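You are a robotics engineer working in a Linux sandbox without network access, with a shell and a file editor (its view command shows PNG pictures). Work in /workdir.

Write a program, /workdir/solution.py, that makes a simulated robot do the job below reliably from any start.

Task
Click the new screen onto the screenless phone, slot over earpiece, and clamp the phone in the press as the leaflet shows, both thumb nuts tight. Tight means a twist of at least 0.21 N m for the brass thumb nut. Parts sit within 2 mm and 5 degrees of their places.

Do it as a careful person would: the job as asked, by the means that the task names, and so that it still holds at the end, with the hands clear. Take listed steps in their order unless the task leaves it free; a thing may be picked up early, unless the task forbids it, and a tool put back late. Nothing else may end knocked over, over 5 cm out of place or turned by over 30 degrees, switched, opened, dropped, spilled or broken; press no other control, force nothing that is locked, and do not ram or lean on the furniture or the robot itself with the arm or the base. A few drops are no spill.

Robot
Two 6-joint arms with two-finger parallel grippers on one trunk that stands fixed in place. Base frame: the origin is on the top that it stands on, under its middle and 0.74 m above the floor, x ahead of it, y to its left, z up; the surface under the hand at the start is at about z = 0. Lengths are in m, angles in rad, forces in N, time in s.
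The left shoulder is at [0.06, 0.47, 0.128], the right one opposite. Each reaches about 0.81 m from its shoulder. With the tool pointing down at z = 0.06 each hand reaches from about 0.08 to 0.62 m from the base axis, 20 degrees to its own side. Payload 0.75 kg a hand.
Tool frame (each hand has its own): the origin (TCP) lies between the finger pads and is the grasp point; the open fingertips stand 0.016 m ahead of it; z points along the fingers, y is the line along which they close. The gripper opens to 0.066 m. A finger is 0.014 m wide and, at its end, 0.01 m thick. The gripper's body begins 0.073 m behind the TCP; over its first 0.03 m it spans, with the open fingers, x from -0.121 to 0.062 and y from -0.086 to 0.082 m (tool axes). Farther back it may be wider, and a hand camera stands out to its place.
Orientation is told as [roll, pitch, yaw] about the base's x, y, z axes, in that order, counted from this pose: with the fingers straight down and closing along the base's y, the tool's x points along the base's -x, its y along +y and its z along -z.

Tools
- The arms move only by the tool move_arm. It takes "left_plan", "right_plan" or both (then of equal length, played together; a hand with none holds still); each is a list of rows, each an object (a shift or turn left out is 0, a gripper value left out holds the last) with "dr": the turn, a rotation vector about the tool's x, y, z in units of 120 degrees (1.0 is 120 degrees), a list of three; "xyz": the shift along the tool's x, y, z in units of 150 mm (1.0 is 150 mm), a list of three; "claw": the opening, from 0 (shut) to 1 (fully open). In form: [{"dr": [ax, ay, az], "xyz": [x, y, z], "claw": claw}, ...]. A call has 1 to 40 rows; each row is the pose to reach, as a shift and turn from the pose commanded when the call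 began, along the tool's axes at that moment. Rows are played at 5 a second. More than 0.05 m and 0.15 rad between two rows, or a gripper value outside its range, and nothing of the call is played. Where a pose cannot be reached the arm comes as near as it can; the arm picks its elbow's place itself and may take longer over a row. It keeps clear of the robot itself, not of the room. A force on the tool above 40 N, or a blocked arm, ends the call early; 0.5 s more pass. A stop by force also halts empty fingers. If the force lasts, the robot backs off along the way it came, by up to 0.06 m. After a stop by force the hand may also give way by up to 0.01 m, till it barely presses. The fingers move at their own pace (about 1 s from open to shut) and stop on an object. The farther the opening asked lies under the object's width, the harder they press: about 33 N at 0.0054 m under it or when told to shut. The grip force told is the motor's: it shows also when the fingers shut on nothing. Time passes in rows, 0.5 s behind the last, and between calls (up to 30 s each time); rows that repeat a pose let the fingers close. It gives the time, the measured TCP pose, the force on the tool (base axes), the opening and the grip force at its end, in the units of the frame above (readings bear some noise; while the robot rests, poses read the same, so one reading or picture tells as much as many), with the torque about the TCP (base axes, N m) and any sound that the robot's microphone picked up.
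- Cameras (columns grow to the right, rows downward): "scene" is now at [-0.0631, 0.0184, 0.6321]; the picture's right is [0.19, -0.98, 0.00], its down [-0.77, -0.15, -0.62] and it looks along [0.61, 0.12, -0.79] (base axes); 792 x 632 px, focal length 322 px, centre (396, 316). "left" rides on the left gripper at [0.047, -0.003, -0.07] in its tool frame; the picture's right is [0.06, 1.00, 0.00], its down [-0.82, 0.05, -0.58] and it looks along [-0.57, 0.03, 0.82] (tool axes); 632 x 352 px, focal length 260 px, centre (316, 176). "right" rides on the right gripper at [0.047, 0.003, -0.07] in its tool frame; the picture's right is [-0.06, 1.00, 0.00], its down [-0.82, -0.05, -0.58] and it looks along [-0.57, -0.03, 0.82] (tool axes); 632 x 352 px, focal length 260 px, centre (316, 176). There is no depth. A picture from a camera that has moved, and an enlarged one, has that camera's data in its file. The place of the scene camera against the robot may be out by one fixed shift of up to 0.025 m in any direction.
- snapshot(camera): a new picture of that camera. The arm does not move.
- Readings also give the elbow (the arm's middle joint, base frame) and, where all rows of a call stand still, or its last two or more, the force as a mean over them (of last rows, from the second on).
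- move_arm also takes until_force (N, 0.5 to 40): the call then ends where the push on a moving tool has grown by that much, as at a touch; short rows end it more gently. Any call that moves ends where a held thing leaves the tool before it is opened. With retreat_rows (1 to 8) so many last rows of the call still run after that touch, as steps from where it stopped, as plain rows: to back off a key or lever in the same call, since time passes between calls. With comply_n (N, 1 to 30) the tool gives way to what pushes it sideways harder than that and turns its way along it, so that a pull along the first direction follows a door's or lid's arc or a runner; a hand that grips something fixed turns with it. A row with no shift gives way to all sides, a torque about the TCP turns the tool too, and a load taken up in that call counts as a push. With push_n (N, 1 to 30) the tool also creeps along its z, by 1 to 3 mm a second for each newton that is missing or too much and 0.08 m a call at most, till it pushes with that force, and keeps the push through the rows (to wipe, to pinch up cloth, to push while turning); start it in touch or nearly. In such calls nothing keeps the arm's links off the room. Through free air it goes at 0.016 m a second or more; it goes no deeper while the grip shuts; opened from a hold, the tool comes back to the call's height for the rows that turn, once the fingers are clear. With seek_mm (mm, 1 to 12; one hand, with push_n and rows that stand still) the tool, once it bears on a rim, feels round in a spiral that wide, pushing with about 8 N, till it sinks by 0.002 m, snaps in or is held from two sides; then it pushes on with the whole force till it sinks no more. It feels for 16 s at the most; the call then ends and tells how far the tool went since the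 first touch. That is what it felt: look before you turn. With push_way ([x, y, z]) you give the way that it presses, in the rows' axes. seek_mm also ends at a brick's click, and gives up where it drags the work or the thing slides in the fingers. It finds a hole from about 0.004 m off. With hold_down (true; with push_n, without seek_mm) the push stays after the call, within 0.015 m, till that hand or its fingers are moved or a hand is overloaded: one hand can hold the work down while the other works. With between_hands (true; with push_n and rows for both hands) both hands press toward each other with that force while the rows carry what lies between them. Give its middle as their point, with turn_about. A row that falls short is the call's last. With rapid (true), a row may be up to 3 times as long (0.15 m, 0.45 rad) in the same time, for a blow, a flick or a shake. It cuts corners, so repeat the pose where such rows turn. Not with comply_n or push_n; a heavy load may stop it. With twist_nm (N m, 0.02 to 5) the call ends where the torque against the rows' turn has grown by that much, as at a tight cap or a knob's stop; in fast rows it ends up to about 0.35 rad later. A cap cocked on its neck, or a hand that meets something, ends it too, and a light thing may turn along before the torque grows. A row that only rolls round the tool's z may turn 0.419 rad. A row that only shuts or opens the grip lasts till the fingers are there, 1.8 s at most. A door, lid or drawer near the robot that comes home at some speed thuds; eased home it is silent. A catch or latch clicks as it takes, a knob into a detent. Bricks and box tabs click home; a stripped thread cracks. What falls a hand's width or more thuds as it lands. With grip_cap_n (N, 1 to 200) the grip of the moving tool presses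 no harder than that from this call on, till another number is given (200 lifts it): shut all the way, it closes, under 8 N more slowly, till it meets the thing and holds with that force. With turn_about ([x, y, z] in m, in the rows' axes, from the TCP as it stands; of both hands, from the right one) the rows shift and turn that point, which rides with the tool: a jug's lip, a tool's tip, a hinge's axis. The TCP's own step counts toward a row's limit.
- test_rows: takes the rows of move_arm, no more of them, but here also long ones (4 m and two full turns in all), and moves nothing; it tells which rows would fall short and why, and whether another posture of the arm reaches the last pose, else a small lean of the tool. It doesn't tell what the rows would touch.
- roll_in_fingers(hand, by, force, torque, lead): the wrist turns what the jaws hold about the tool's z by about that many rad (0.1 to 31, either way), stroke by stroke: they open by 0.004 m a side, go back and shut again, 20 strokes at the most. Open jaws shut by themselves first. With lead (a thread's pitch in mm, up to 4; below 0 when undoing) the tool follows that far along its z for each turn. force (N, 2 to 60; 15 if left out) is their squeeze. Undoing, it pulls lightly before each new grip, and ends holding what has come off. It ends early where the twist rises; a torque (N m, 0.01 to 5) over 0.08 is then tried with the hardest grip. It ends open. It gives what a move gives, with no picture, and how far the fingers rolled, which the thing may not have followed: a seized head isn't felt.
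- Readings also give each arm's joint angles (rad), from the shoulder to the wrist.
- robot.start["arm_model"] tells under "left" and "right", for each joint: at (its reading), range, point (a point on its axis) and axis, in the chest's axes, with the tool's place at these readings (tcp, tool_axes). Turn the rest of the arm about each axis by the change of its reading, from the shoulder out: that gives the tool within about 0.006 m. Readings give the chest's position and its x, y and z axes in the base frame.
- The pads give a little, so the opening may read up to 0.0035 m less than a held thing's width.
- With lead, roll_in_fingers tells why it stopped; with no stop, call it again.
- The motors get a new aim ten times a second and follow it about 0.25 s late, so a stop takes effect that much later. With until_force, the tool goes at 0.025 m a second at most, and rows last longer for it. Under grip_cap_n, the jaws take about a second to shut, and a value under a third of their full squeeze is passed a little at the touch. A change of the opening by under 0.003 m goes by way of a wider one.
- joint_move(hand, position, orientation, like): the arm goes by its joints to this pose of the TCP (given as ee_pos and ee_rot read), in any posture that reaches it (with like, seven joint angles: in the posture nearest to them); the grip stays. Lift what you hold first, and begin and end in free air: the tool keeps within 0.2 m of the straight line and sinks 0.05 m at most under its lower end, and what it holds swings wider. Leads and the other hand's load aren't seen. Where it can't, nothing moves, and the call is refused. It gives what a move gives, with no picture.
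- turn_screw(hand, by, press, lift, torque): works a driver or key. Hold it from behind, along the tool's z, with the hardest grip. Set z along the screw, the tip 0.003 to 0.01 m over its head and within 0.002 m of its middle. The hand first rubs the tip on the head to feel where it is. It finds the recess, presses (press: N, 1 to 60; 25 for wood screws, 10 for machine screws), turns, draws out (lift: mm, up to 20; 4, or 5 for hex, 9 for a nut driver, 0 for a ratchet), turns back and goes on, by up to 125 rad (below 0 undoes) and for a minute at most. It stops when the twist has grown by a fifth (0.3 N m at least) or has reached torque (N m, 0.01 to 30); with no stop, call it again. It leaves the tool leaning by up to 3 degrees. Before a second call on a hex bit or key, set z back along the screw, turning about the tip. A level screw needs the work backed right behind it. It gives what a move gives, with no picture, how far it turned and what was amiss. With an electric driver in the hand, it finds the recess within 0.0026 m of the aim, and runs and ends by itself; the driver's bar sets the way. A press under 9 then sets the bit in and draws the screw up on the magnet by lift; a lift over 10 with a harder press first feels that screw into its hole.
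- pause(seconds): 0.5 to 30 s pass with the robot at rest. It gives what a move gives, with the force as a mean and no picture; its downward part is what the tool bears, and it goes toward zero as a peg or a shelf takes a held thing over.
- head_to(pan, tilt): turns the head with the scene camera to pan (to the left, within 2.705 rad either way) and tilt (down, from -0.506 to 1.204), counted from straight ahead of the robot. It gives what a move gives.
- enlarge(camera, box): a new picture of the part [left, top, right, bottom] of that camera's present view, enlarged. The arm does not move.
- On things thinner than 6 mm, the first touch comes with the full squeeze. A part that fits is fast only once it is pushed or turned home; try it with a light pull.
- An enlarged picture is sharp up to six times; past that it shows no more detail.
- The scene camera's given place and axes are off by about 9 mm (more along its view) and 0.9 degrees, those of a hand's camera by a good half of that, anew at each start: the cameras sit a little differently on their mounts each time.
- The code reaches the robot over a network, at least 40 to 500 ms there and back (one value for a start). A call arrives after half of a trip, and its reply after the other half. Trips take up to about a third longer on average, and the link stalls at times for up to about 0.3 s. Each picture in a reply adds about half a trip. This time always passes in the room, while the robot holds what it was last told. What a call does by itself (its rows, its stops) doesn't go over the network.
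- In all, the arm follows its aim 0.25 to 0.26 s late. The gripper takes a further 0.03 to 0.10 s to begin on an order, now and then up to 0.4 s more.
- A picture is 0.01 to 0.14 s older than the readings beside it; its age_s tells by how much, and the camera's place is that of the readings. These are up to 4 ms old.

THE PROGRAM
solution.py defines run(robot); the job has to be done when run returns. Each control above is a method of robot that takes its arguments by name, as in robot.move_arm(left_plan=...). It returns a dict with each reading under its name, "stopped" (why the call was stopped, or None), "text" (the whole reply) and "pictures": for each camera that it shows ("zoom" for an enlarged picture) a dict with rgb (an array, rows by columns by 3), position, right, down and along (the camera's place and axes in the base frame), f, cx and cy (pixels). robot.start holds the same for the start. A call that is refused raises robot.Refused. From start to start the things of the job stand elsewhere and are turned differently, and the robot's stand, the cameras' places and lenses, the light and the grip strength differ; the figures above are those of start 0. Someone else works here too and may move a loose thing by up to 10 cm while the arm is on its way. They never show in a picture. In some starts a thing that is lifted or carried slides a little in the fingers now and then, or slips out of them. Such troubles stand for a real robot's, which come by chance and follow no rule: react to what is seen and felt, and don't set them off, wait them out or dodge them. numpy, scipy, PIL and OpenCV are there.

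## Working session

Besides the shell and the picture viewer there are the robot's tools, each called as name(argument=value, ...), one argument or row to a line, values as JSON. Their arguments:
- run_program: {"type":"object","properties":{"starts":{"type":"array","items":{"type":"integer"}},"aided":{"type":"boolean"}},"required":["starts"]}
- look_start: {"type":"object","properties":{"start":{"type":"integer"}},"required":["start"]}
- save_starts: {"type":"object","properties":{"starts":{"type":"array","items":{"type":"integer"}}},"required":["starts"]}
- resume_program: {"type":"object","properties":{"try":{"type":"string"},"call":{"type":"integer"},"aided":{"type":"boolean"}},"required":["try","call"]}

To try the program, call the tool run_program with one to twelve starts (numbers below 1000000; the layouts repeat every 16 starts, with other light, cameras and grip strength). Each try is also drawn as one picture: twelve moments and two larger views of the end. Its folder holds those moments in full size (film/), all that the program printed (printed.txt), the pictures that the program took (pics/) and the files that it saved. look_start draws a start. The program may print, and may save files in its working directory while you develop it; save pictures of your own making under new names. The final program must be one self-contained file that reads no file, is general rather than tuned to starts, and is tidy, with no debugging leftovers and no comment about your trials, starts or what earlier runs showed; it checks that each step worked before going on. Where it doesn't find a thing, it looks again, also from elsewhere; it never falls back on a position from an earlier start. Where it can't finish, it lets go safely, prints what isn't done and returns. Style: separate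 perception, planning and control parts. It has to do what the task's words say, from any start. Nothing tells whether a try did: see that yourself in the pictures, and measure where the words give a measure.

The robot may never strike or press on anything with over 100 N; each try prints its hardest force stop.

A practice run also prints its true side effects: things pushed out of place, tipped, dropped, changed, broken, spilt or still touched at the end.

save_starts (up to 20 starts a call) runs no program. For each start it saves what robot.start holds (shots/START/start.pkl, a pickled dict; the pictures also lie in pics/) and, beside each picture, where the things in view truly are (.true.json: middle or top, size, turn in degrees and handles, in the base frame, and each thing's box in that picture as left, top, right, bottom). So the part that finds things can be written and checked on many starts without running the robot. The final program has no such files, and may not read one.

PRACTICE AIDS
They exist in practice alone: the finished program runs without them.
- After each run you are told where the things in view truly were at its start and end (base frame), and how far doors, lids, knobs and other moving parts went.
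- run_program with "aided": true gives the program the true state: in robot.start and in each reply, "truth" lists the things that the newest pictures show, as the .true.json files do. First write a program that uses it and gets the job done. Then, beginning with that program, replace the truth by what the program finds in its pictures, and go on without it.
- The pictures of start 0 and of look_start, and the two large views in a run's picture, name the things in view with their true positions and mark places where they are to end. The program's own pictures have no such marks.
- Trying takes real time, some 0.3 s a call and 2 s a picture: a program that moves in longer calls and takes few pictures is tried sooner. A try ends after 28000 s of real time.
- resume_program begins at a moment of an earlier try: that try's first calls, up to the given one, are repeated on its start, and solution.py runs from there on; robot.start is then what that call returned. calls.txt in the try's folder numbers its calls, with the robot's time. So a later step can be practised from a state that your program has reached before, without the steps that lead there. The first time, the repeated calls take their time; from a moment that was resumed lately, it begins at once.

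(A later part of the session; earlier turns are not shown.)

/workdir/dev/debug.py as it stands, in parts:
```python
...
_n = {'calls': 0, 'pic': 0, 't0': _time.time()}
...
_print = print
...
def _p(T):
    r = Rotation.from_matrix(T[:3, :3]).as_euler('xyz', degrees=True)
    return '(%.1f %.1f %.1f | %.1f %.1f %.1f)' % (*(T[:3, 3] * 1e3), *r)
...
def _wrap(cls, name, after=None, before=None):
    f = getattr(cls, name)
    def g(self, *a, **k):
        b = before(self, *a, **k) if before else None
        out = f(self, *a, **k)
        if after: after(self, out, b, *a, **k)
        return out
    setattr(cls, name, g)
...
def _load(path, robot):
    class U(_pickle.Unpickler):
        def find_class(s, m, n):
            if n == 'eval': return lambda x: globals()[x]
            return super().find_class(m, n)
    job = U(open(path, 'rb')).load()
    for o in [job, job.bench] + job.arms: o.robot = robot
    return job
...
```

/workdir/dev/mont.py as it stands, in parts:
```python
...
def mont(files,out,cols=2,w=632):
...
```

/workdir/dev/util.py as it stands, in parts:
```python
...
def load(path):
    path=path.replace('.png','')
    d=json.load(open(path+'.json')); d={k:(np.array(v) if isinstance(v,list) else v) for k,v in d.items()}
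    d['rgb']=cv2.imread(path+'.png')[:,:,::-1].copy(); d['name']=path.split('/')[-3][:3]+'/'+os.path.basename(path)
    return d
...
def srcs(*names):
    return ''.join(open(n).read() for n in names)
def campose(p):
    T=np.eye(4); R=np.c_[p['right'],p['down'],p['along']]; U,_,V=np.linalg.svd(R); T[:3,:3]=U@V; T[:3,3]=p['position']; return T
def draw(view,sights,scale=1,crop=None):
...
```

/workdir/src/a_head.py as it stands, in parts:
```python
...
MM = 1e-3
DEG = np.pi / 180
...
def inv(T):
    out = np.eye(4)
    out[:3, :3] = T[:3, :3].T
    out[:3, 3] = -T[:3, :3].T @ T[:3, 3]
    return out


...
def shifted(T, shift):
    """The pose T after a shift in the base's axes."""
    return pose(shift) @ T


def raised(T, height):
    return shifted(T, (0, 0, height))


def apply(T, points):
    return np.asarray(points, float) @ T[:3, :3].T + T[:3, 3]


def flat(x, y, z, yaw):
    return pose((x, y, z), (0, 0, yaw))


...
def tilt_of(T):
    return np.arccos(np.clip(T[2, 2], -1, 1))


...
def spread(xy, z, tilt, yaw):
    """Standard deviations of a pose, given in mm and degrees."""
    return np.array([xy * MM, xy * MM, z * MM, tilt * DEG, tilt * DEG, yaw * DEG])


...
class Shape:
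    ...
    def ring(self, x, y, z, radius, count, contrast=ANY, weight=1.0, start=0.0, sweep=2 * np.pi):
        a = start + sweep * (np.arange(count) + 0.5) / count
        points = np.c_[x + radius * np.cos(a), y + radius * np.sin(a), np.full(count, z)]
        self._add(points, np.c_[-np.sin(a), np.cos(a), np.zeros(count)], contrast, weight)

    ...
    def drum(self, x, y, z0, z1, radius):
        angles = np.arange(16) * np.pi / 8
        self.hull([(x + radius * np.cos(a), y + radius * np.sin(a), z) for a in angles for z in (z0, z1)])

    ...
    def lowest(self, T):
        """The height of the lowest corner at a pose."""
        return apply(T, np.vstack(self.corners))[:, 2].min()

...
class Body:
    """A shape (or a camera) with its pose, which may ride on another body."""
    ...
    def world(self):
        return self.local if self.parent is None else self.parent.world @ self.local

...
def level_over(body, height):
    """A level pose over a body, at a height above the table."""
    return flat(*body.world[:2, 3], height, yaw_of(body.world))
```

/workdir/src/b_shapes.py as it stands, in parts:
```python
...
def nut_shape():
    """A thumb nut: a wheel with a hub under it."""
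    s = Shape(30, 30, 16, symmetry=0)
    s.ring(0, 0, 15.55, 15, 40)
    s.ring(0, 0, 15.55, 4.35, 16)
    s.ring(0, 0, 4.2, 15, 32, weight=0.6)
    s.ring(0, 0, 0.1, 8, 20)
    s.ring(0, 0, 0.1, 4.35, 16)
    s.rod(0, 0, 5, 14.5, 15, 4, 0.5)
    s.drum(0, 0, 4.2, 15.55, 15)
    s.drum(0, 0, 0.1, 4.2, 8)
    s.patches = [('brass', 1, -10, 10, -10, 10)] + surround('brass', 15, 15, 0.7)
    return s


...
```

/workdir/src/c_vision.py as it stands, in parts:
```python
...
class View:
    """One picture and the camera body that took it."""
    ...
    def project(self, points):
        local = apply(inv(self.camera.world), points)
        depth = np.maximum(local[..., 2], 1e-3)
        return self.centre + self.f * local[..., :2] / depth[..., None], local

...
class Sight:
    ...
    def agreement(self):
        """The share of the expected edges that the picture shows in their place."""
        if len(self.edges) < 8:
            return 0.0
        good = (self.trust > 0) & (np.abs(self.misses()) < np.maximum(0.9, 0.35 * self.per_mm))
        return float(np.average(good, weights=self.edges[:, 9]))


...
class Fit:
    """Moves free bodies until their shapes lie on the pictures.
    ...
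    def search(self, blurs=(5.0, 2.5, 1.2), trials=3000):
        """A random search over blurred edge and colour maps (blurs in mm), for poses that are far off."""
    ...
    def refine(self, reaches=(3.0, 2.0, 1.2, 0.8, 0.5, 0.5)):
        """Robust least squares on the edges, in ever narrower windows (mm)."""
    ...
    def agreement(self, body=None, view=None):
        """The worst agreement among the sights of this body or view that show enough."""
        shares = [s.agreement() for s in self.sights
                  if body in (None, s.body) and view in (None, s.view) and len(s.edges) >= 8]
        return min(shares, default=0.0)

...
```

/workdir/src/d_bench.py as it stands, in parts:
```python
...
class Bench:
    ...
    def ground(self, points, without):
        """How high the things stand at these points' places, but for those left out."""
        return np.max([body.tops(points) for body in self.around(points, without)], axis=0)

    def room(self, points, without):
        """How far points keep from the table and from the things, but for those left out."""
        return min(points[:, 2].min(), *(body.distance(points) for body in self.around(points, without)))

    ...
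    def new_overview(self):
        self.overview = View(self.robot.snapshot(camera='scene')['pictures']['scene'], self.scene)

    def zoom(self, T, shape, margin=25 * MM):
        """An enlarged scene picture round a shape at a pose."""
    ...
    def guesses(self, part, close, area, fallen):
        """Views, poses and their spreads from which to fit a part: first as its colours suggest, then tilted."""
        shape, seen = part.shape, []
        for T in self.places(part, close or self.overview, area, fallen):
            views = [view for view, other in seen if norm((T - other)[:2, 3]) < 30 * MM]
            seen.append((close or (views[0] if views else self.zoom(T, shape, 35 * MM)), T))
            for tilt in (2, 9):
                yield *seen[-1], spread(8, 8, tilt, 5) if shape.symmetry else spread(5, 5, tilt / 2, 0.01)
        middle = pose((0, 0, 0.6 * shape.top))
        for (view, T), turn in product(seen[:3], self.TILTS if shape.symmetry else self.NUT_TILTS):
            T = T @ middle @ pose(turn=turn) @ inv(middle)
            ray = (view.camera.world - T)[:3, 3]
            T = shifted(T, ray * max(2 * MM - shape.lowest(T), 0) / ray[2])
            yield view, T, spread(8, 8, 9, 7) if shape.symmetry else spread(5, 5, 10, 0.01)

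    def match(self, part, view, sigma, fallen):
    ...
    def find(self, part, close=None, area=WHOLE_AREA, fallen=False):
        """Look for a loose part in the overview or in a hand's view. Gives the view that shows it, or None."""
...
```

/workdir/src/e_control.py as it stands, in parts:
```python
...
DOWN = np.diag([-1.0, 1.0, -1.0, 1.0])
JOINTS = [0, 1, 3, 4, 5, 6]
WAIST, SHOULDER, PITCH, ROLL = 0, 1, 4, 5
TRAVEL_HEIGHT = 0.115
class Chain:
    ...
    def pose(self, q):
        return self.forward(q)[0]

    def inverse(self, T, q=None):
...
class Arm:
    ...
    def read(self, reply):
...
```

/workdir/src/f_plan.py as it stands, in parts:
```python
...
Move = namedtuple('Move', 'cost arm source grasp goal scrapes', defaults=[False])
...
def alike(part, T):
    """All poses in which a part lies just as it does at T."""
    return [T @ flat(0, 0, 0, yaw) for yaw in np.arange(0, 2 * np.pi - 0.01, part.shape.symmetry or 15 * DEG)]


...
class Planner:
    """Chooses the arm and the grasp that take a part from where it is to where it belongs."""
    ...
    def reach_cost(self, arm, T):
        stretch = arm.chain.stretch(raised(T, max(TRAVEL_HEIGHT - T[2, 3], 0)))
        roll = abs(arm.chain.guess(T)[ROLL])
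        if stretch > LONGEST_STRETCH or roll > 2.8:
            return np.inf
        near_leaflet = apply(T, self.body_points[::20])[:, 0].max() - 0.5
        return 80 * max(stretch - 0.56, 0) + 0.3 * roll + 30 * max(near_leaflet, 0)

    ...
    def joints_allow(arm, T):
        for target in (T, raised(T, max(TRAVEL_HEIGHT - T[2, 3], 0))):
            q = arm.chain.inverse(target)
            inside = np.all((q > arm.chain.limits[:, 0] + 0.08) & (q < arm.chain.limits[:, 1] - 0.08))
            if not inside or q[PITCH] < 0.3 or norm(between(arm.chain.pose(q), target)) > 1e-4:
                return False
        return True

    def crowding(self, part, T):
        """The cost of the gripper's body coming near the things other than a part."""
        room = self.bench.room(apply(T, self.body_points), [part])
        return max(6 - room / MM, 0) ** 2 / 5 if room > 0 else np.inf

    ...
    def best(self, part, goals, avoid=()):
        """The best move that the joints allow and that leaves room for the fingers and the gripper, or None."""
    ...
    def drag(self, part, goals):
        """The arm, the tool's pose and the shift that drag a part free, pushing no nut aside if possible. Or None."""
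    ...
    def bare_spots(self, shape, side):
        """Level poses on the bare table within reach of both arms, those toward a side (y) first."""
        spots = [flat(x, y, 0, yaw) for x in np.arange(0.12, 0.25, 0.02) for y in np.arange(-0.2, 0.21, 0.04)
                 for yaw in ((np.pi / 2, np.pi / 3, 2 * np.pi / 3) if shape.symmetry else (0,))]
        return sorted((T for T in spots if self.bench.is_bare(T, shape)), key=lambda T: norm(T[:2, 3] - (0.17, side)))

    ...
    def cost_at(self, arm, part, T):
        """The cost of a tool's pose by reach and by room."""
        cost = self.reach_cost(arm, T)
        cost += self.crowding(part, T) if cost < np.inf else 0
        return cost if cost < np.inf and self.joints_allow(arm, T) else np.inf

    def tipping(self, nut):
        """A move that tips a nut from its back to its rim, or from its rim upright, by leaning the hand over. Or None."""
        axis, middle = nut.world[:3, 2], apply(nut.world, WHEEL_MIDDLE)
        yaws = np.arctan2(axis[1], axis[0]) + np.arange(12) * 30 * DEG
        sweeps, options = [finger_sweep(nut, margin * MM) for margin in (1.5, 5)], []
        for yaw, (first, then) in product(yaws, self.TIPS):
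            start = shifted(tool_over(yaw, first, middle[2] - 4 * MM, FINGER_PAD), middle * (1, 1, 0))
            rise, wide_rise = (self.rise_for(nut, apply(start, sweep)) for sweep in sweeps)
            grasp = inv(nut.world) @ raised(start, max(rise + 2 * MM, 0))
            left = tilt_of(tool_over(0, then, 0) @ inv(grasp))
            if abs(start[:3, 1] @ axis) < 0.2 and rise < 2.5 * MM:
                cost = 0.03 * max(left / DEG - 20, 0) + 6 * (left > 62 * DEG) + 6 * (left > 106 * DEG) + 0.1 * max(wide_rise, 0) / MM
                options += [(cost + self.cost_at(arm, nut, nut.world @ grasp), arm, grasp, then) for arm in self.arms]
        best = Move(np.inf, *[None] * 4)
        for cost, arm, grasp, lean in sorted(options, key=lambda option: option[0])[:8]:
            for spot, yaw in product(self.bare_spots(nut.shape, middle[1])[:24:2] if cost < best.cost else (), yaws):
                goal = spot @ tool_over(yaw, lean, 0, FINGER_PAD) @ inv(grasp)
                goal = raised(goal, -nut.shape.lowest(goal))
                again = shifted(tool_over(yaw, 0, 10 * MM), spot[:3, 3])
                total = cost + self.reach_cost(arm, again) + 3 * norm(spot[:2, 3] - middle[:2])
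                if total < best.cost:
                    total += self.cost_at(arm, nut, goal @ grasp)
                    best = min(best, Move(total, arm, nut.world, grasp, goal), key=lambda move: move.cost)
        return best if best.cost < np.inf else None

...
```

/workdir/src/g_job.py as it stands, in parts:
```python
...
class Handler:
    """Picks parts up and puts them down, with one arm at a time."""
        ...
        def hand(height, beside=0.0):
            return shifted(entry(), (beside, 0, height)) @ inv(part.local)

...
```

```bash
cd /workdir; sed -i 's/tool_over(yaw, first, middle\[2\] - 4 \* MM, FINGER_PAD)/tool_over(yaw, first, middle[2] - 5 * MM, FINGER_PAD)/' src/f_plan.py
cat > dev/off.py <<'E'
import sys; sys.path.insert(0,'/workdir/dev')
from util import *
import time, os
os.chdir('/tmp')
exec(srcs(*sorted(glob.glob('/workdir/src/*.py'))))
exec(open('/workdir/dev/debug.py').read())
def _say(*a): _print('[%.0fs]' % (_time.time()-_n['t0']), *a, flush=True)
print=_print
class Fake:
    """answers pictures from a run's stored ones"""
    def __init__(s, run, scene, zooms):
        s.scene=load('/workdir/runs/%s/pics/%03d_scene'%(run,scene)); s.zooms=[load('/workdir/runs/%s/pics/%03d_zoom'%(run,k)) for k in zooms]
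    def snapshot(s, camera): return {'pictures':{'scene':s.scene}}
    def enlarge(s, camera, box):
        c=np.array([(box[0]+box[2])/2,(box[1]+box[3])/2]); d=(c-[s.scene['cx'],s.scene['cy']])/s.scene['f']
        def off(z): return np.abs((d*z['f']+[z['cx'],z['cy']])/z['rgb'].shape[1::-1]-.5).max()
        z=min(s.zooms,key=off) if s.zooms else None
        return {'pictures':{'zoom':z if z is not None and off(z)<.42 else s.scene}}
def state(run,k,robot=None):
    job=_load('/workdir/runs/%s/state_%d.pkl'%(run,k),robot)
    for n in job.bench.nuts: n.shape=nut_shape()
    job.planner=Planner(job.bench,job.arms); job.handler=Handler(job.arms,job.bench,job.planner)
    for a in job.arms: a.hand.local=pose((0.3,a.chain.shoulder[1],0.22))@DOWN
    return job
E
cat > dev/t1.py <<'E'
exec(open('/workdir/dev/off.py').read())
job=state('035_start7',2,Fake('035_start7',87,[88,89,90,92])); b=job.bench
b.new_overview()
_wrap(Bench,'match',lambda s,o,bb,part,*a:_say('  match %.2f'%o,_p(bb),'->',_p(part.world)),lambda s,part,*a:part.world.copy())
b.find(b.phone,fallen=True)
m=job.planner.best(b.phone,alike(b.phone,level_over(b.mould,.022)))
print(job.planner.drag(b.phone,alike(b.phone,level_over(b.mould,.022))))
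for k in (95,100):
    p=load('/workdir/runs/035_start7/pics/%03d_%s'%(k,'left' if k==95 else 'right'))
    v=View(p,Body('cam',local=campose(p),parent=Body('x')))
    b.find(b.phone,v,(.366-.13,.366+.13,-.12,.14),fallen=True)
E
python3 dev/t1.py; ls runs/035_start12/pics | grep -E "scene|zoom" | grep png | tail -32 | tr '\n' ' '
```

```text
[6s]   match 0.78 (370.3 7.2 17.7 | -30.0 0.0 -90.0) -> (373.5 8.8 13.4 | -30.1 -0.1 -89.7)
[6s]   match 0.78 (370.3 7.2 17.7 | -30.0 0.0 -90.0) -> (373.5 8.8 13.4 | -30.1 -0.1 -89.7)
[7s]   match 0.00 (389.0 -12.5 10.0 | 0.0 0.0 170.0) -> (374.2 -17.7 -0.6 | 0.6 -0.4 179.8)
[8s]   match 0.14 (389.0 -12.5 10.0 | 0.0 0.0 170.0) -> (375.9 -17.6 3.5 | 1.5 5.0 179.3)
[9s]   match 0.13 (375.3 -18.2 26.0 | 0.0 0.0 180.0) -> (380.8 -17.0 22.9 | 0.2 -2.7 179.5)
[9s]   match 0.11 (375.3 -18.2 26.0 | 0.0 0.0 180.0) -> (375.1 -20.9 29.9 | -3.1 -26.6 -176.0)
[10s]   match 0.02 (384.0 -10.1 17.7 | 30.0 0.0 165.0) -> (388.9 -11.0 12.7 | 29.4 -2.5 157.6)
[12s]   match 0.02 (384.0 -10.1 17.7 | 30.0 0.0 165.0) -> (380.3 -5.3 15.5 | 27.9 -10.3 153.8)
[13s]   match -0.04 (359.8 -4.3 46.0 | 0.0 0.0 160.0) -> (363.4 -2.2 46.6 | 0.0 -1.3 154.9)
[14s]   match 0.01 (359.8 -4.3 46.0 | 0.0 0.0 160.0) -> (362.4 -8.2 47.2 | 18.6 -9.0 163.8)
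[15s]   match -0.04 (381.3 0.3 27.1 | -55.0 0.0 150.0) -> (381.0 0.8 27.2 | -54.9 -1.5 148.6)
[16s]   match -0.05 (381.3 0.3 27.1 | -55.0 0.0 150.0) -> (381.5 0.4 27.7 | -47.8 -8.7 151.6)
[17s]   match -0.03 (377.2 -17.5 27.1 | 55.0 0.0 180.0) -> (372.2 -28.9 23.1 | 54.8 -1.1 -179.3)
[18s]   match -0.07 (377.2 -17.5 27.1 | 55.0 0.0 180.0) -> (371.5 -20.8 23.2 | 52.5 0.5 -177.1)
[19s]   match -0.06 (555.4 12.4 10.0 | 0.0 0.0 140.0) -> (561.8 17.6 13.4 | -0.0 -1.7 138.9)
[20s]   match 0.07 (555.4 12.4 10.0 | 0.0 0.0 140.0) -> (558.2 12.7 13.8 | 11.3 -5.2 139.0)
[22s]   match -0.03 (570.8 81.2 10.0 | 0.0 0.0 -150.0) -> (574.5 77.3 15.0 | 1.9 0.3 -150.7)
[23s]   match 0.07 (570.8 81.2 10.0 | 0.0 0.0 -150.0) -> (573.7 80.6 12.9 | -13.8 3.8 -150.7)
[24s]   match -0.04 (548.9 -142.6 10.0 | 0.0 0.0 -120.0) -> (551.1 -137.5 12.5 | 1.9 0.2 -124.5)
[25s]   match 0.10 (548.9 -142.6 10.0 | 0.0 0.0 -120.0) -> (549.9 -143.2 6.8 | -11.5 2.0 -121.1)
[26s]   match 0.78 (371.3 7.2 17.3 | -12.0 0.0 -90.0) -> (373.5 8.8 13.4 | -30.1 -0.1 -89.7)
[27s]   match 0.78 (365.5 7.0 23.9 | -48.0 0.0 -90.0) -> (373.5 8.8 13.5 | -30.1 -0.1 -89.7)
[28s]   match 0.78 (361.7 7.7 29.6 | -30.9 13.0 -97.6) -> (373.4 8.8 13.5 | -30.1 -0.1 -89.7)
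[29s]   match 0.78 (361.7 6.0 29.6 | -30.9 -13.0 -82.4) -> (373.4 8.8 13.5 | -30.1 -0.1 -89.7)
[29s]   match 0.04 (388.1 -13.5 11.1 | 18.0 0.0 170.0) -> (385.7 -17.2 9.3 | -0.1 -15.6 -179.4)
[30s]   match -0.02 (388.5 -11.5 11.1 | -18.0 0.0 170.0) -> (386.0 -10.9 6.6 | -25.1 -10.4 174.4)
[31s]   match -0.02 (383.8 -12.6 18.2 | 0.0 15.0 170.0) -> (378.1 -14.3 11.4 | 5.0 8.4 173.0)
[32s]   match 0.00 (382.1 -12.3 18.2 | 0.0 -15.0 170.0) -> (377.6 -17.2 12.5 | 1.1 -40.1 179.0)
[32s]   match 0.18 (375.3 -19.2 26.2 | 18.0 0.0 180.0) -> (376.3 -16.2 26.6 | 0.4 -28.0 -179.7)
[33s]   match 0.12 (375.3 -17.2 26.2 | -18.0 0.0 180.0) -> (377.9 -26.6 27.3 | -13.1 -8.6 -168.1)
[34s]   match -0.02 (376.1 -18.2 26.1 | 0.0 15.0 180.0) -> (372.5 -17.5 22.5 | 2.0 14.8 179.7)
[34s]   match 0.14 (374.4 -18.2 26.1 | 0.0 -15.0 180.0) -> (378.6 -16.9 26.6 | 1.7 -25.5 178.5)
[35s] find phone True (373.5 8.8 13.5 | -30.1 -0.1 -89.7) f.phone:0.21/188
[35s] plan phone None
[38s] plan phone (np.float64(2.85), 'right', 'grasp', '(1.6 -0.0 15.4 | 0.0 -20.0 180.0)', 'goal', '(320.5 7.4 22.0 | 0.0 0.0 -89.6)')
[38s] plan phone (np.float64(2.47), 'left', 'grasp', '(-0.2 0.0 14.9 | 0.0 -15.0 0.0)', 'goal', '(320.5 7.4 22.0 | 0.0 0.0 -89.6)')
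[39s] plan phone (np.float64(2.71), 'left', 'grasp', '(-1.6 0.0 15.4 | 0.0 -20.0 0.0)', 'goal', '(320.5 7.4 22.0 | 0.0 0.0 -89.6)')
[39s] plan phone (np.float64(2.68), 'right', 'grasp', '(1.6 -0.0 15.4 | 0.0 -20.0 180.0)', 'goal', '(320.5 7.4 22.0 | 0.0 0.0 -89.6)')
(<__main__.Arm object at 0x7fe31c901010>, array([[-0.01,  1.  ,  0.  ,  0.38],
       [ 0.98,  0.01, -0.17,  0.01],
       [-0.17,  0.  , -0.98,  0.04],
       [ 0.  ,  0.  ,  0.  ,  1.  ]]), array([0.04, 0.01, 0.  ]))
[43s]   match 0.46 (360.4 0.6 27.1 | -55.0 0.0 -95.0) -> (359.5 0.4 25.7 | -44.6 -1.2 -93.3)
[44s]   match 0.84 (360.4 0.6 27.1 | -55.0 0.0 -95.0) -> (365.8 -0.1 21.5 | -31.2 -1.5 -91.8)
[44s]   match -0.02 (362.2 -6.9 46.0 | 0.0 0.0 165.0) -> (364.5 -12.8 36.7 | -0.1 -2.0 168.2)
[45s]   match -0.04 (362.2 -6.9 46.0 | 0.0 0.0 165.0) -> (357.5 -7.1 44.7 | -3.9 0.4 165.4)
[46s]   match 0.12 (375.3 -24.2 26.0 | 0.0 0.0 180.0) -> (369.8 -26.0 27.3 | 0.6 -1.2 -178.1)
[46s]   match 0.19 (375.3 -24.2 26.0 | 0.0 0.0 180.0) -> (375.7 -25.4 33.3 | 3.7 -15.2 178.0)
[47s]   match 0.06 (376.6 -29.4 27.1 | 55.0 0.0 -175.0) -> (372.0 -26.8 24.3 | 54.2 -8.8 -168.2)
[47s]   match 0.01 (376.6 -29.4 27.1 | 55.0 0.0 -175.0) -> (371.2 -30.4 29.5 | 68.7 5.2 -167.1)
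[48s]   match 0.84 (366.2 -0.4 17.7 | -30.0 0.0 -95.0) -> (365.8 -0.1 21.4 | -31.1 -1.5 -91.8)
[49s]   match 0.84 (366.2 -0.4 17.7 | -30.0 0.0 -95.0) -> (365.9 -0.1 21.4 | -31.1 -1.5 -91.8)
[49s]   match -0.01 (382.0 -29.5 17.7 | 30.0 0.0 180.0) -> (385.7 -35.6 9.5 | 30.1 -2.0 -179.9)
[50s]   match -0.01 (382.0 -29.5 17.7 | 30.0 0.0 180.0) -> (371.7 -33.1 17.5 | 35.1 4.2 -176.3)
[50s]   match -0.03 (385.0 -31.0 10.0 | 0.0 0.0 180.0) -> (377.1 -30.8 9.4 | 0.1 0.2 -176.6)
[51s]   match 0.08 (385.0 -31.0 10.0 | 0.0 0.0 180.0) -> (386.6 -31.7 9.2 | -1.0 -6.6 174.6)
[51s]   match 0.16 (342.9 57.0 10.0 | 0.0 0.0 140.0) -> (345.8 64.8 19.5 | -0.3 0.0 142.9)
[52s]   match 0.07 (342.9 57.0 10.0 | 0.0 0.0 140.0) -> (343.5 61.4 11.9 | 9.9 5.2 145.7)
[52s]   match 0.33 (357.4 2.7 10.0 | 0.0 0.0 -115.0) -> (362.1 0.4 18.9 | -0.8 0.2 -93.7)
[53s]   match 0.85 (357.4 2.7 10.0 | 0.0 0.0 -115.0) -> (365.9 -0.1 21.3 | -31.1 -1.6 -91.9)
[53s]   match 0.06 (410.7 2.0 10.0 | 0.0 0.0 100.0) -> (414.2 4.2 10.8 | -0.7 -0.7 100.5)
[54s]   match -0.02 (410.7 2.0 10.0 | 0.0 0.0 100.0) -> (403.3 7.2 11.3 | 3.2 18.4 106.3)
[54s] find phone True (365.9 -0.1 21.3 | -31.1 -1.6 -91.9) c.phone:0.10/209
[57s]   match 0.00 (377.5 3.6 27.1 | -55.0 0.0 -75.0) -> (383.8 6.3 31.8 | -54.5 1.2 -75.7)
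[57s]   match 0.00 (377.5 3.6 27.1 | -55.0 0.0 -75.0) -> (381.6 4.7 30.4 | -58.5 0.5 -75.7)
[58s]   match 0.84 (379.9 6.2 17.7 | -30.0 0.0 -85.0) -> (380.5 6.7 18.9 | -26.2 -3.2 -85.5)
[58s]   match 0.84 (379.9 6.2 17.7 | -30.0 0.0 -85.0) -> (380.5 6.7 18.8 | -26.1 -3.2 -85.6)
[59s]   match 0.09 (390.0 -2.6 27.1 | 55.0 -0.0 135.0) -> (388.0 0.2 22.8 | 54.4 -3.6 135.2)
[60s]   match 0.00 (390.0 -2.6 27.1 | 55.0 -0.0 135.0) -> (390.1 -2.5 27.2 | 55.1 0.0 135.0)
[60s]   match 0.05 (374.2 -23.0 46.0 | 0.0 0.0 -175.0) -> (378.2 -24.3 45.3 | 0.4 0.1 -174.4)
[61s]   match 0.06 (374.2 -23.0 46.0 | 0.0 0.0 -175.0) -> (358.9 -33.0 51.8 | 2.6 10.8 -174.8)
[61s]   match 0.17 (390.3 -18.2 26.0 | 0.0 0.0 180.0) -> (402.0 -17.4 15.4 | 0.4 -3.4 -175.4)
[62s]   match 0.09 (390.3 -18.2 26.0 | 0.0 0.0 180.0) -> (394.7 -18.8 27.0 | 4.8 -7.3 -177.5)
[63s]   match -0.00 (402.4 -14.4 17.7 | 30.0 0.0 180.0) -> (404.5 -15.0 10.5 | 29.2 0.5 176.6)
[63s]   match 0.03 (402.4 -14.4 17.7 | 30.0 0.0 180.0) -> (404.1 -13.8 15.7 | 18.6 3.0 178.0)
[64s]   match 0.10 (406.0 -16.0 10.0 | 0.0 0.0 180.0) -> (402.6 -17.3 12.9 | 0.0 -1.2 -175.0)
[64s]   match 0.20 (406.0 -16.0 10.0 | 0.0 0.0 180.0) -> (406.7 -18.4 22.6 | 5.0 -14.8 -177.6)
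[65s]   match 0.24 (371.7 12.8 10.0 | 0.0 0.0 -110.0) -> (382.2 8.5 13.2 | -1.7 -3.5 -98.4)
[65s]   match 0.84 (371.7 12.8 10.0 | 0.0 0.0 -110.0) -> (380.4 6.7 19.0 | -26.1 -3.4 -85.7)
[66s]   match 0.09 (449.9 -52.1 10.0 | 0.0 0.0 -85.0) -> (440.9 -51.2 -0.2 | 0.2 -0.1 -89.4)
[67s]   match 0.06 (449.9 -52.1 10.0 | 0.0 0.0 -85.0) -> (442.0 -51.4 4.5 | 7.1 0.5 -87.5)
[67s]   match 0.00 (349.6 65.6 10.0 | 0.0 0.0 160.0) -> (344.2 56.1 6.4 | -0.4 -0.0 159.1)
[67s]   match 0.12 (349.6 65.6 10.0 | 0.0 0.0 160.0) -> (353.5 61.2 10.7 | 25.2 -6.7 161.0)
[68s]   match 0.84 (378.2 3.8 26.4 | -37.0 0.0 -75.0) -> (380.5 6.7 18.9 | -26.1 -3.2 -85.6)
[69s]   match 0.00 (375.9 3.0 30.1 | -73.0 0.0 -75.0) -> (377.0 3.3 31.0 | -74.0 3.3 -81.1)
[69s] find phone True (380.5 6.7 18.9 | -26.2 -3.2 -85.5) c.phone:0.42/24
221_zoom.png 226_zoom.png 243_scene.png 244_zoom.png 247_zoom.png 262_zoom.png 266_zoom.png 270_zoom.png 275_zoom.png 292_scene.png 293_zoom.png 294_zoom.png 295_zoom.png 298_zoom.png 309_zoom.png 313_zoom.png 316_zoom.png 320_zoom.png 335_scene.png 336_zoom.png 339_zoom.png 349_scene.png 350_zoom.png 353_zoom.png 362_zoom.png 366_zoom.png 369_zoom.png 372_zoom.png 375_zoom.png 378_zoom.png 381_zoom.png 385_zoom.png 
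```

```bash
cd /workdir; cat > dev/t2.py <<'E'
exec(open('/workdir/dev/off.py').read())
job=state('035_start12',7,Fake('035_start12',292,[293,294,295])); b=job.bench
b.new_overview()
_wrap(Bench,'match',lambda s,o,bb,part,*a:_say('  match %.2f'%o,_p(bb),'->',_p(part.world),part.world[:3,2]),lambda s,part,*a:part.world.copy())
nut=b.nuts[0]
b.find(nut,fallen=True)
def show():
    m=job.planner.tipping(nut)
    if m is None: _say('NONE'); return
    s,e=m.source@m.grasp,m.goal@m.grasp
    _say('%.2f'%m.cost,m.arm.side,'start',_p(s@DOWN),'end',_p(e@DOWN),'tilt %.0f -> %.0f'%(tilt_of(m.source)/DEG,tilt_of(m.goal)/DEG),m.arm.chain.inverse(s),m.arm.chain.inverse(e))
    return m
m=show()
rng=np.random.default_rng(0)
for k in range(8):
    x,y=rng.uniform(.12,.48),rng.uniform(-.25,.25)
    T=flat(x,y,0,rng.uniform(0,6.3))@pose(turn=((np.pi,np.pi/2)[k%2],0,0))
    g=b.ground(apply(T,np.vstack(nut.shape.corners)),[nut]).max()
    nut.local=raised(T,g-nut.shape.lowest(T)); _say('nut',_p(nut.world)); show()
E
python3 dev/t2.py
```

```text
[1s]   match 0.78 (350.5 86.5 2.0 | 0.0 0.0 0.0) -> (357.6 86.9 -2.5 | -0.1 0.8 -0.0) [0.01 0.   1.  ]
[1s]   match 0.77 (350.5 86.5 2.0 | 0.0 0.0 0.0) -> (356.0 86.6 -0.4 | -0.3 1.4 -0.0) [0.02 0.01 1.  ]
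[2s]   match 0.45 (334.4 82.6 26.0 | 0.0 0.0 0.0) -> (343.5 84.1 17.2 | -0.2 1.2 -0.0) [0.02 0.   1.  ]
[2s]   match 0.50 (334.4 82.6 26.0 | 0.0 0.0 0.0) -> (340.3 83.6 21.2 | -0.1 4.8 -0.0) [0.08 0.   1.  ]
[2s]   match 0.27 (320.9 79.6 46.0 | 0.0 0.0 0.0) -> (319.3 79.2 47.9 | -0.1 -0.5 0.0) [-0.01  0.    1.  ]
[3s]   match 0.37 (320.9 79.6 46.0 | 0.0 0.0 0.0) -> (323.4 80.3 47.7 | 3.2 -11.7 -0.3) [-0.2  -0.05  0.98]
[4s]   match 0.29 (553.0 -143.0 2.0 | 0.0 0.0 0.0) -> (550.5 -147.8 4.4 | -0.5 -0.8 0.0) [-0.01  0.01  1.  ]
[4s]   match 0.36 (553.0 -143.0 2.0 | 0.0 0.0 0.0) -> (552.3 -148.7 3.8 | -3.4 -4.3 0.1) [-0.07  0.06  1.  ]
[5s]   match 0.30 (557.5 -24.5 2.0 | 0.0 0.0 0.0) -> (554.6 -19.1 4.1 | 0.2 -0.7 -0.0) [-0.01 -0.    1.  ]
[5s]   match 0.36 (557.5 -24.5 2.0 | 0.0 0.0 0.0) -> (555.8 -19.2 4.3 | -0.1 -4.4 0.0) [-0.08  0.    1.  ]
[6s]   match 0.66 (350.5 86.5 21.2 | 180.0 0.0 0.0) -> (355.1 86.4 22.0 | -179.5 0.2 0.0) [-0.    0.01 -1.  ]
[6s]   match 0.37 (346.9 95.3 17.0 | 90.0 0.0 0.0) -> (347.0 92.6 14.1 | 57.2 -5.2 -17.7) [-0.3  -0.79  0.54]
[7s]   match 0.31 (342.2 94.0 16.9 | 90.0 30.0 30.0) -> (344.0 91.7 20.3 | 123.8 21.9 59.4) [ 0.61 -0.6  -0.52]
[7s]   match 0.31 (338.7 90.5 16.9 | 90.0 60.0 60.0) -> (337.6 90.1 23.1 | 109.5 58.0 82.4) [ 0.9  -0.41 -0.18]
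[7s]   match 0.52 (337.4 85.8 17.0 | 0.0 90.0 0.0) -> (341.8 84.9 18.7 | 177.2 77.7 -177.4) [ 0.97  0.09 -0.21]
[8s]   match 0.58 (338.7 81.0 16.9 | -90.0 60.0 -60.0) -> (343.3 83.2 17.5 | -115.6 55.5 -95.9) [ 0.93  0.26 -0.24]
[8s]   match 0.42 (342.2 77.5 16.9 | -90.0 30.0 -30.0) -> (340.3 77.3 23.2 | -114.6 23.0 -64.7) [ 0.75  0.54 -0.38]
[9s]   match 0.47 (346.9 76.2 17.0 | -90.0 0.0 0.0) -> (348.2 75.0 19.3 | -108.8 -3.2 -19.3) [ 0.33  0.89 -0.32]
[9s]   match 0.27 (351.7 77.5 16.9 | -90.0 -30.0 30.0) -> (350.5 76.8 16.4 | -43.8 -32.2 35.9) [-0.72  0.33  0.61]
[10s]   match 0.32 (355.2 81.0 16.9 | -90.0 -60.0 60.0) -> (356.0 82.4 17.5 | -30.2 -47.3 24.2) [-0.79  0.2   0.59]
[10s]   match 0.41 (356.4 85.8 17.0 | 0.0 -90.0 0.0) -> (356.2 86.2 13.2 | 10.4 -60.1 10.2) [-0.81 -0.33  0.49]
[11s]   match 0.51 (355.2 90.5 16.9 | 90.0 -60.0 -60.0) -> (360.7 88.2 14.0 | 54.5 -57.1 -43.0) [-0.91 -0.26  0.32]
[11s]   match 0.36 (351.7 94.0 16.9 | 90.0 -30.0 -30.0) -> (349.2 92.0 11.3 | 54.4 -24.4 -10.7) [-0.39 -0.75  0.53]
[12s]   match 0.51 (348.8 90.6 5.7 | 28.0 0.0 0.0) -> (354.0 87.3 12.6 | 17.1 -30.3 -12.8) [-0.54 -0.18  0.83]
[12s]   match 0.41 (345.0 88.4 5.6 | 14.9 24.0 3.2) -> (351.2 87.0 5.6 | 7.5 10.8 0.4) [ 0.19 -0.13  0.97]
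[12s]   match 0.73 (345.0 83.9 5.6 | -14.9 24.0 -3.2) -> (353.9 86.1 2.6 | -0.7 2.0 -0.1) [0.04 0.01 1.  ]
[13s]   match 0.46 (348.8 81.7 5.7 | -28.0 0.0 0.0) -> (349.5 79.3 11.7 | -18.3 -15.6 6.7) [-0.29  0.28  0.91]
[13s]   match 0.53 (352.7 83.9 5.6 | -14.9 -24.0 3.2) -> (353.8 81.2 6.0 | -11.5 -20.1 2.2) [-0.34  0.19  0.92]
[14s]   match 0.56 (352.7 88.4 5.6 | 14.9 -24.0 -3.2) -> (353.6 86.4 12.6 | 9.8 -31.0 -4.9) [-0.52 -0.13  0.84]
[14s]   match 0.30 (349.0 90.2 22.4 | 155.0 0.0 0.0) -> (344.0 85.5 25.2 | -155.8 -12.5 0.0) [ 0.2   0.41 -0.89]
[15s]   match 0.42 (345.0 86.2 22.4 | 180.0 25.0 180.0) -> (343.4 84.1 28.9 | 174.3 32.0 179.6) [ 0.53  0.1  -0.84]
[15s]   match 0.62 (349.0 82.2 22.4 | -155.0 0.0 -0.0) -> (350.7 85.5 28.8 | -179.1 -1.2 -0.3) [ 0.02  0.01 -1.  ]
[16s]   match 0.48 (353.1 86.2 22.4 | -180.0 -25.0 180.0) -> (353.1 85.9 25.2 | -172.3 3.6 -178.1) [ 0.07 -0.13 -0.99]
[16s] find nut True (357.6 86.9 -2.5 | -0.1 0.8 -0.0) f.nut:0.60/97
[19s] 0.59 left start (360.3 83.8 18.2 | 0.0 0.0 -50.7) end (200.6 76.1 20.7 | 0.0 0.0 -80.7) tilt 1 -> 1 [0.91 0.59 1.41 0.   1.14 0.03] [ 1.23  0.38  1.77 -0.    0.99 -0.18]
[19s] nut (349.3 -115.1 19.6 | 180.0 0.0 14.8)
[23s] 9.68 right start (356.1 -122.0 20.6 | -0.0 32.0 -45.2) end (195.1 -124.8 26.1 | 0.0 -52.0 44.8) tilt 180 -> 96 [0.63 0.55 1.59 0.61 1.17 1.13] [ 1.47  0.14  2.54 -2.06  0.6   2.61]
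[23s] nut (125.9 156.6 15.0 | 90.0 0.0 -30.5)
[24s] 1.11 left start (118.9 144.7 25.8 | 0.0 0.0 -120.5) end (140.1 126.5 24.0 | 0.0 -50.0 -90.5) tilt 90 -> 40 [ 1.39  0.14  2.13 -0.    0.88 -0.71] [ 1.17  0.06  2.63  2.44  0.49 -2.77]
[24s] nut (338.4 114.7 15.6 | -180.0 0.0 -163.8)
[28s] 16.18 left start (344.3 121.0 17.3 | 0.0 25.0 46.2) end (196.7 123.1 28.6 | 0.0 -40.0 -43.8) tilt 180 -> 115 [0.7  0.5  1.65 0.5  1.08 1.25] [ 1.4   0.08  2.42 -1.46  0.4   1.96]
[28s] nut (456.6 157.9 15.0 | 90.0 0.0 1.0)
[29s] 3.23 left start (456.9 144.0 25.8 | 0.0 0.0 -89.0) end (176.7 85.5 24.0 | -0.0 -50.0 -59.0) tilt 90 -> 40 [ 0.69  0.66  1.26 -0.    1.22 -0.87] [ 1.42  0.17  2.46 -2.37  0.43  2.68]
[29s] nut (428.7 -233.2 19.6 | -180.0 0.0 -96.6)
[32s] 9.73 right start (425.3 -237.8 22.0 | 0.0 -46.0 53.4) end (161.2 -149.9 22.9 | 0.0 36.0 83.4) tilt 180 -> 98 [ 0.4   0.24  2.28  1.84  0.39 -2.25] [ 1.31  0.54  1.64 -0.08  1.59 -0.12]
[32s] nut (183.2 181.6 19.0 | 90.0 0.0 -164.6)
[32s] 0.75 left start (180.8 190.4 31.5 | 0.0 -15.0 -74.6) end (142.7 190.2 21.1 | 0.0 36.0 -74.6) tilt 90 -> 39 [ 1.14 -0.08  2.41  0.08  0.55 -0.23] [ 1.29  0.43  1.84 -0.01  1.5  -0.01]
[32s] nut (227.9 -38.7 63.5 | 180.0 0.0 10.2)
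[38s] 9.17 right start (218.8 -35.4 62.4 | 0.0 32.0 160.2) end (181.2 -46.7 25.9 | 0.0 -52.0 100.2) tilt 180 -> 96 [ 1.45  0.53  1.48 -0.56  1.32 -1.16] [ 1.06  0.29  2.27  1.9   0.55 -2.42]
[38s] nut (164.7 85.3 15.0 | 90.0 0.0 -126.4)
[40s] 0.56 left start (152.2 94.6 27.3 | -0.0 -46.0 -36.4) end (124.1 70.7 18.2 | 0.0 36.0 -66.4) tilt 90 -> 8 [ 1.65  0.2   2.33 -1.42  0.67  2.22] [1.36 0.75 1.26 0.12 1.75 0.18]<string>:53: UserWarning: Gimbal lock detected. Setting third angle to zero since it is not possible to uniquely determine all angles.
```

```bash
cd /workdir; cat > dev/t3.py <<'E'
exec(open('/workdir/dev/off.py').read())
job=state('035_start12',7,Fake('035_start12',292,[293])); b=job.bench
b.new_overview(); nut=b.nuts[0]
ims=[]
for T in (pose((0.3581,0.087,0.016),(np.pi,0,0)),):
    nut.local=T
    v=b.zoom(T,nut.shape)
    f=Fit([(v,nut)],{nut:spread(5,.1,.1,.01)},[]).search((3,1.5)).refine(); print(_p(nut.world),f.agreement())
    c=v.project(apply(nut.world,(0,0,.008)))[0]
    for s in ([],f.sights):
        im=draw(v,s,8); x,y=(c*8).astype(int); ims.append(im[y-300:y+300,x-300:x+300])
for k in glob.glob('/workdir/runs/035_start12/pics/30[0-5]_left.png'):
    im=cv2.resize(cv2.imread(k),None,fx=5,fy=5,interpolation=cv2.INTER_CUBIC); ims.append(im[350:950,1300:1900])
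mont(ims,'/tmp/a.png',2,600)
E
python3 dev/t3.py
```

```text
(359.0 87.2 16.0 | 180.0 0.0 -0.0) 0.7967980295566504
```

View /tmp/a.png

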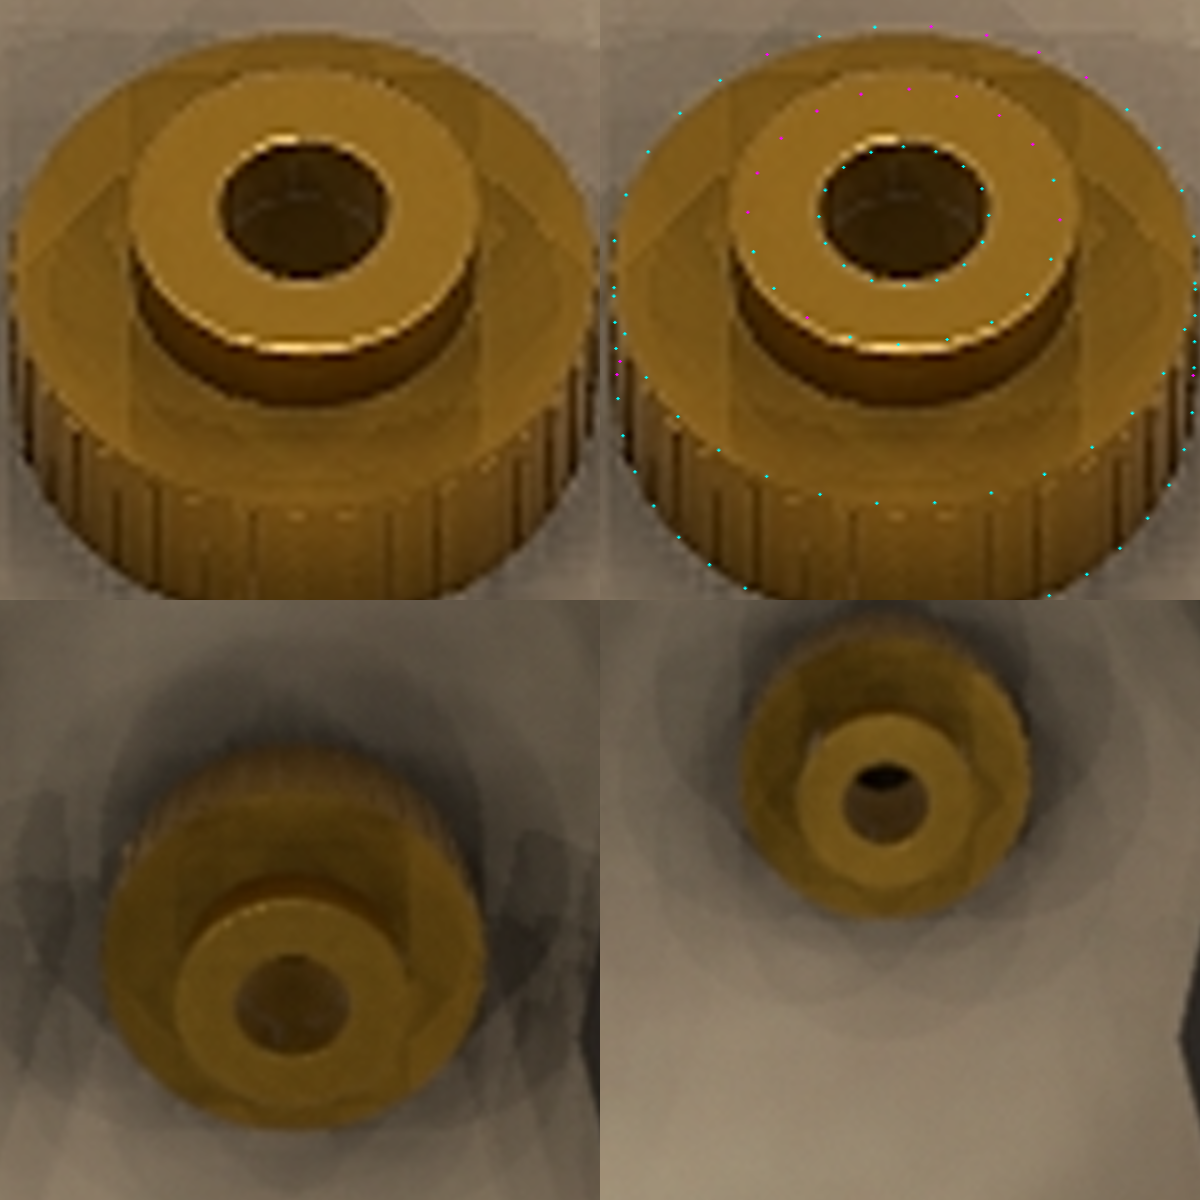

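```bash
cd /workdir; python3 - <<'E'
def sub(path, old, new):
    s=open(path).read(); assert s.count(old)==1, (path, old[:60], s.count(old)); open(path,'w').write(s.replace(old,new))
sub('src/b_shapes.py', """    s.ring(0, 0, 0.1, 8, 20)
    s.ring(0, 0, 0.1, 4.35, 16)
""", """    s.ring(0, 0, 0.1, 8.7, 24)
    s.ring(0, 0, 0.1, 4.35, 16)
""")
sub('src/b_shapes.py', "s.drum(0, 0, 0.1, 4.2, 8)", "s.drum(0, 0, 0.1, 4.2, 8.7)")
sub('src/d_bench.py', """            T = T @ middle @ pose(turn=turn) @ inv(middle)
            ray = (view.camera.world - T)[:3, 3]
            T = shifted(T, ray * max(2 * MM - shape.lowest(T), 0) / ray[2])
""", """            turned, ray = T @ middle @ pose(turn=turn) @ inv(middle), (view.camera.world - T)[:3, 3]
            T = shifted(turned, ray * (max(shape.lowest(T) - 0.14 * shape.length, 1 * MM) - shape.lowest(turned)) / ray[2])
""")
sub('src/d_bench.py', "else spread(5, 5, 10, 0.01)\n", "else spread(4, 4, 8, 0.01)\n")
sub('src/f_plan.py', """        \"\"\"The cost of a tool's pose by reach and by room.\"\"\"
        cost = self.reach_cost(arm, T)
        cost += self.crowding(part, T) if cost < np.inf else 0
        return cost if cost < np.inf and self.joints_allow(arm, T) else np.inf
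""", """        \"\"\"The cost of a far leaning tool's pose by reach, by room and by how awkward it is for the wrist.\"\"\"
        cost = self.reach_cost(arm, T)
        if cost == np.inf or not self.joints_allow(arm, T):
            return np.inf
        q = arm.chain.inverse(T)
        return cost + self.crowding(part, T) + 2 * max(abs(q[FOREARM]) - 0.9, 0) + 3 * max(0.8 - q[PITCH], 0)
""")
sub('src/e_control.py', "WAIST, SHOULDER, PITCH, ROLL = 0, 1, 4, 5", "WAIST, SHOULDER, FOREARM, PITCH, ROLL = 0, 1, 3, 4, 5")
sub('src/f_plan.py', """        best = Move(np.inf, *[None] * 4)
        for cost, arm, grasp, lean in sorted(options, key=lambda option: option[0])[:8]:
            for spot, yaw in product(self.bare_spots(nut.shape, middle[1])[:24:2] if cost < best.cost else (), yaws):
""", """        best, spots = Move(np.inf, *[None] * 4), self.bare_spots(nut.shape, middle[1])[:36:2]
        for cost, arm, grasp, lean in sorted(options, key=lambda option: option[0])[:8]:
            for spot, yaw in product(spots if cost < best.cost else (), yaws):
""")
E
python3 dev/t2.py 2>&1 | grep -v "match 0.[0-6]"
```

```text
[1s]   match 0.78 (350.5 86.5 2.0 | 0.0 0.0 0.0) -> (357.6 86.9 -2.5 | -0.1 0.8 -0.0) [0.01 0.   1.  ]
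[1s]   match 0.77 (350.5 86.5 2.0 | 0.0 0.0 0.0) -> (356.0 86.6 -0.4 | -0.3 1.4 -0.0) [0.02 0.01 1.  ]
[6s]   match 0.79 (353.6 87.1 16.6 | 180.0 0.0 0.0) -> (355.1 86.4 22.1 | -179.4 -0.2 -0.0) [ 0.    0.01 -1.  ]
<string>:53: UserWarning: Gimbal lock detected. Setting third angle to zero since it is not possible to uniquely determine all angles.
[15s]   match 0.79 (345.7 86.3 21.4 | 180.0 25.0 180.0) -> (351.5 85.7 27.3 | 179.4 1.2 -179.9) [ 0.02  0.01 -1.  ]
[15s] find nut True (355.1 86.4 22.1 | -179.4 -0.2 -0.0) f.nut:0.67/101
[20s] 9.71 right start (356.3 80.9 24.5 | -0.0 -46.0 102.0) end (123.1 -70.3 22.8 | 0.0 36.0 72.0) tilt 179 -> 99 [ 0.9   0.79  1.24  0.92  0.77 -1.46] [1.38 0.75 1.25 0.07 1.77 0.11]
[20s] nut (349.3 -115.1 19.6 | 180.0 0.0 14.8)
[30s] 10.19 right start (350.8 -120.6 24.4 | 0.0 -46.0 104.8) end (122.7 -110.2 23.3 | -0.0 36.0 74.8) tilt 180 -> 98 [ 0.57  0.43  1.94  1.12  0.86 -2.07] [1.38 0.62 1.48 0.04 1.67 0.06]
[30s] nut (125.9 156.6 15.0 | 90.0 0.0 -30.5)
[38s] 1.50 left start (121.3 148.8 27.5 | 0.0 -15.0 59.5) end (119.9 109.8 21.1 | 0.0 36.0 -90.5) tilt 90 -> 39 [ 1.48  0.25  1.99 -0.17  1.13  2.6 ] [ 1.45  0.62  1.49 -0.08  1.66 -0.11]
[38s] nut (338.4 114.7 15.6 | -180.0 0.0 -163.8)
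[46s] 16.32 left start (342.3 118.9 20.4 | -0.0 -46.0 -133.8) end (122.8 110.2 23.2 | 0.0 36.0 -73.8) tilt 180 -> 98 [ 0.58  0.6   1.64  0.84  1.25 -2.18] [1.37 0.62 1.48 0.05 1.67 0.07]
[46s] nut (456.6 157.9 15.0 | 90.0 0.0 1.0)
[51s] 4.12 left start (456.9 144.0 25.8 | 0.0 0.0 -89.0) end (173.5 119.9 24.0 | -0.0 -50.0 1.0) tilt 90 -> 40 [ 0.69  0.66  1.26 -0.    1.22 -0.87] [ 1.68  0.38  2.08 -1.    1.12  2.37]
[51s] nut (428.7 -233.2 19.6 | -180.0 0.0 -96.6)
[59s] 10.16 right start (424.1 -229.8 24.4 | 0.0 -46.0 -36.6) end (161.2 -149.9 23.2 | -0.0 36.0 83.4) tilt 180 -> 98 [ 0.92  0.48  1.85 -0.96  1.07  2.15] [ 1.31  0.54  1.64 -0.08  1.59 -0.12]
[59s] nut (183.2 181.6 19.0 | 90.0 0.0 -164.6)
[60s] 1.50 left start (180.8 190.4 31.5 | 0.0 -15.0 -74.6) end (142.7 190.2 21.1 | 0.0 36.0 -74.6) tilt 90 -> 39 [ 1.14 -0.08  2.41  0.08  0.55 -0.23] [ 1.29  0.43  1.84 -0.01  1.5  -0.01]
[60s] nut (227.9 -38.7 63.5 | 180.0 0.0 10.2)
[78s] 9.31 left start (222.3 -39.7 65.9 | -0.0 -46.0 10.2) end (141.8 70.0 23.0 | -0.0 36.0 -79.8) tilt 180 -> 98 [ 1.53  0.77  1.13 -0.8   1.44  1.9 ] [ 1.37  0.76  1.22 -0.01  1.79 -0.02]
[78s] nut (164.7 85.3 15.0 | 90.0 0.0 -126.4)
[81s] 1.29 left start (157.4 90.7 27.5 | -0.0 -15.0 -36.4) end (124.1 70.7 21.1 | 0.0 36.0 -66.4) tilt 90 -> 39 [ 1.41  0.21  2.04 -0.28  0.72  0.97] [1.36 0.74 1.26 0.12 1.76 0.18]
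```

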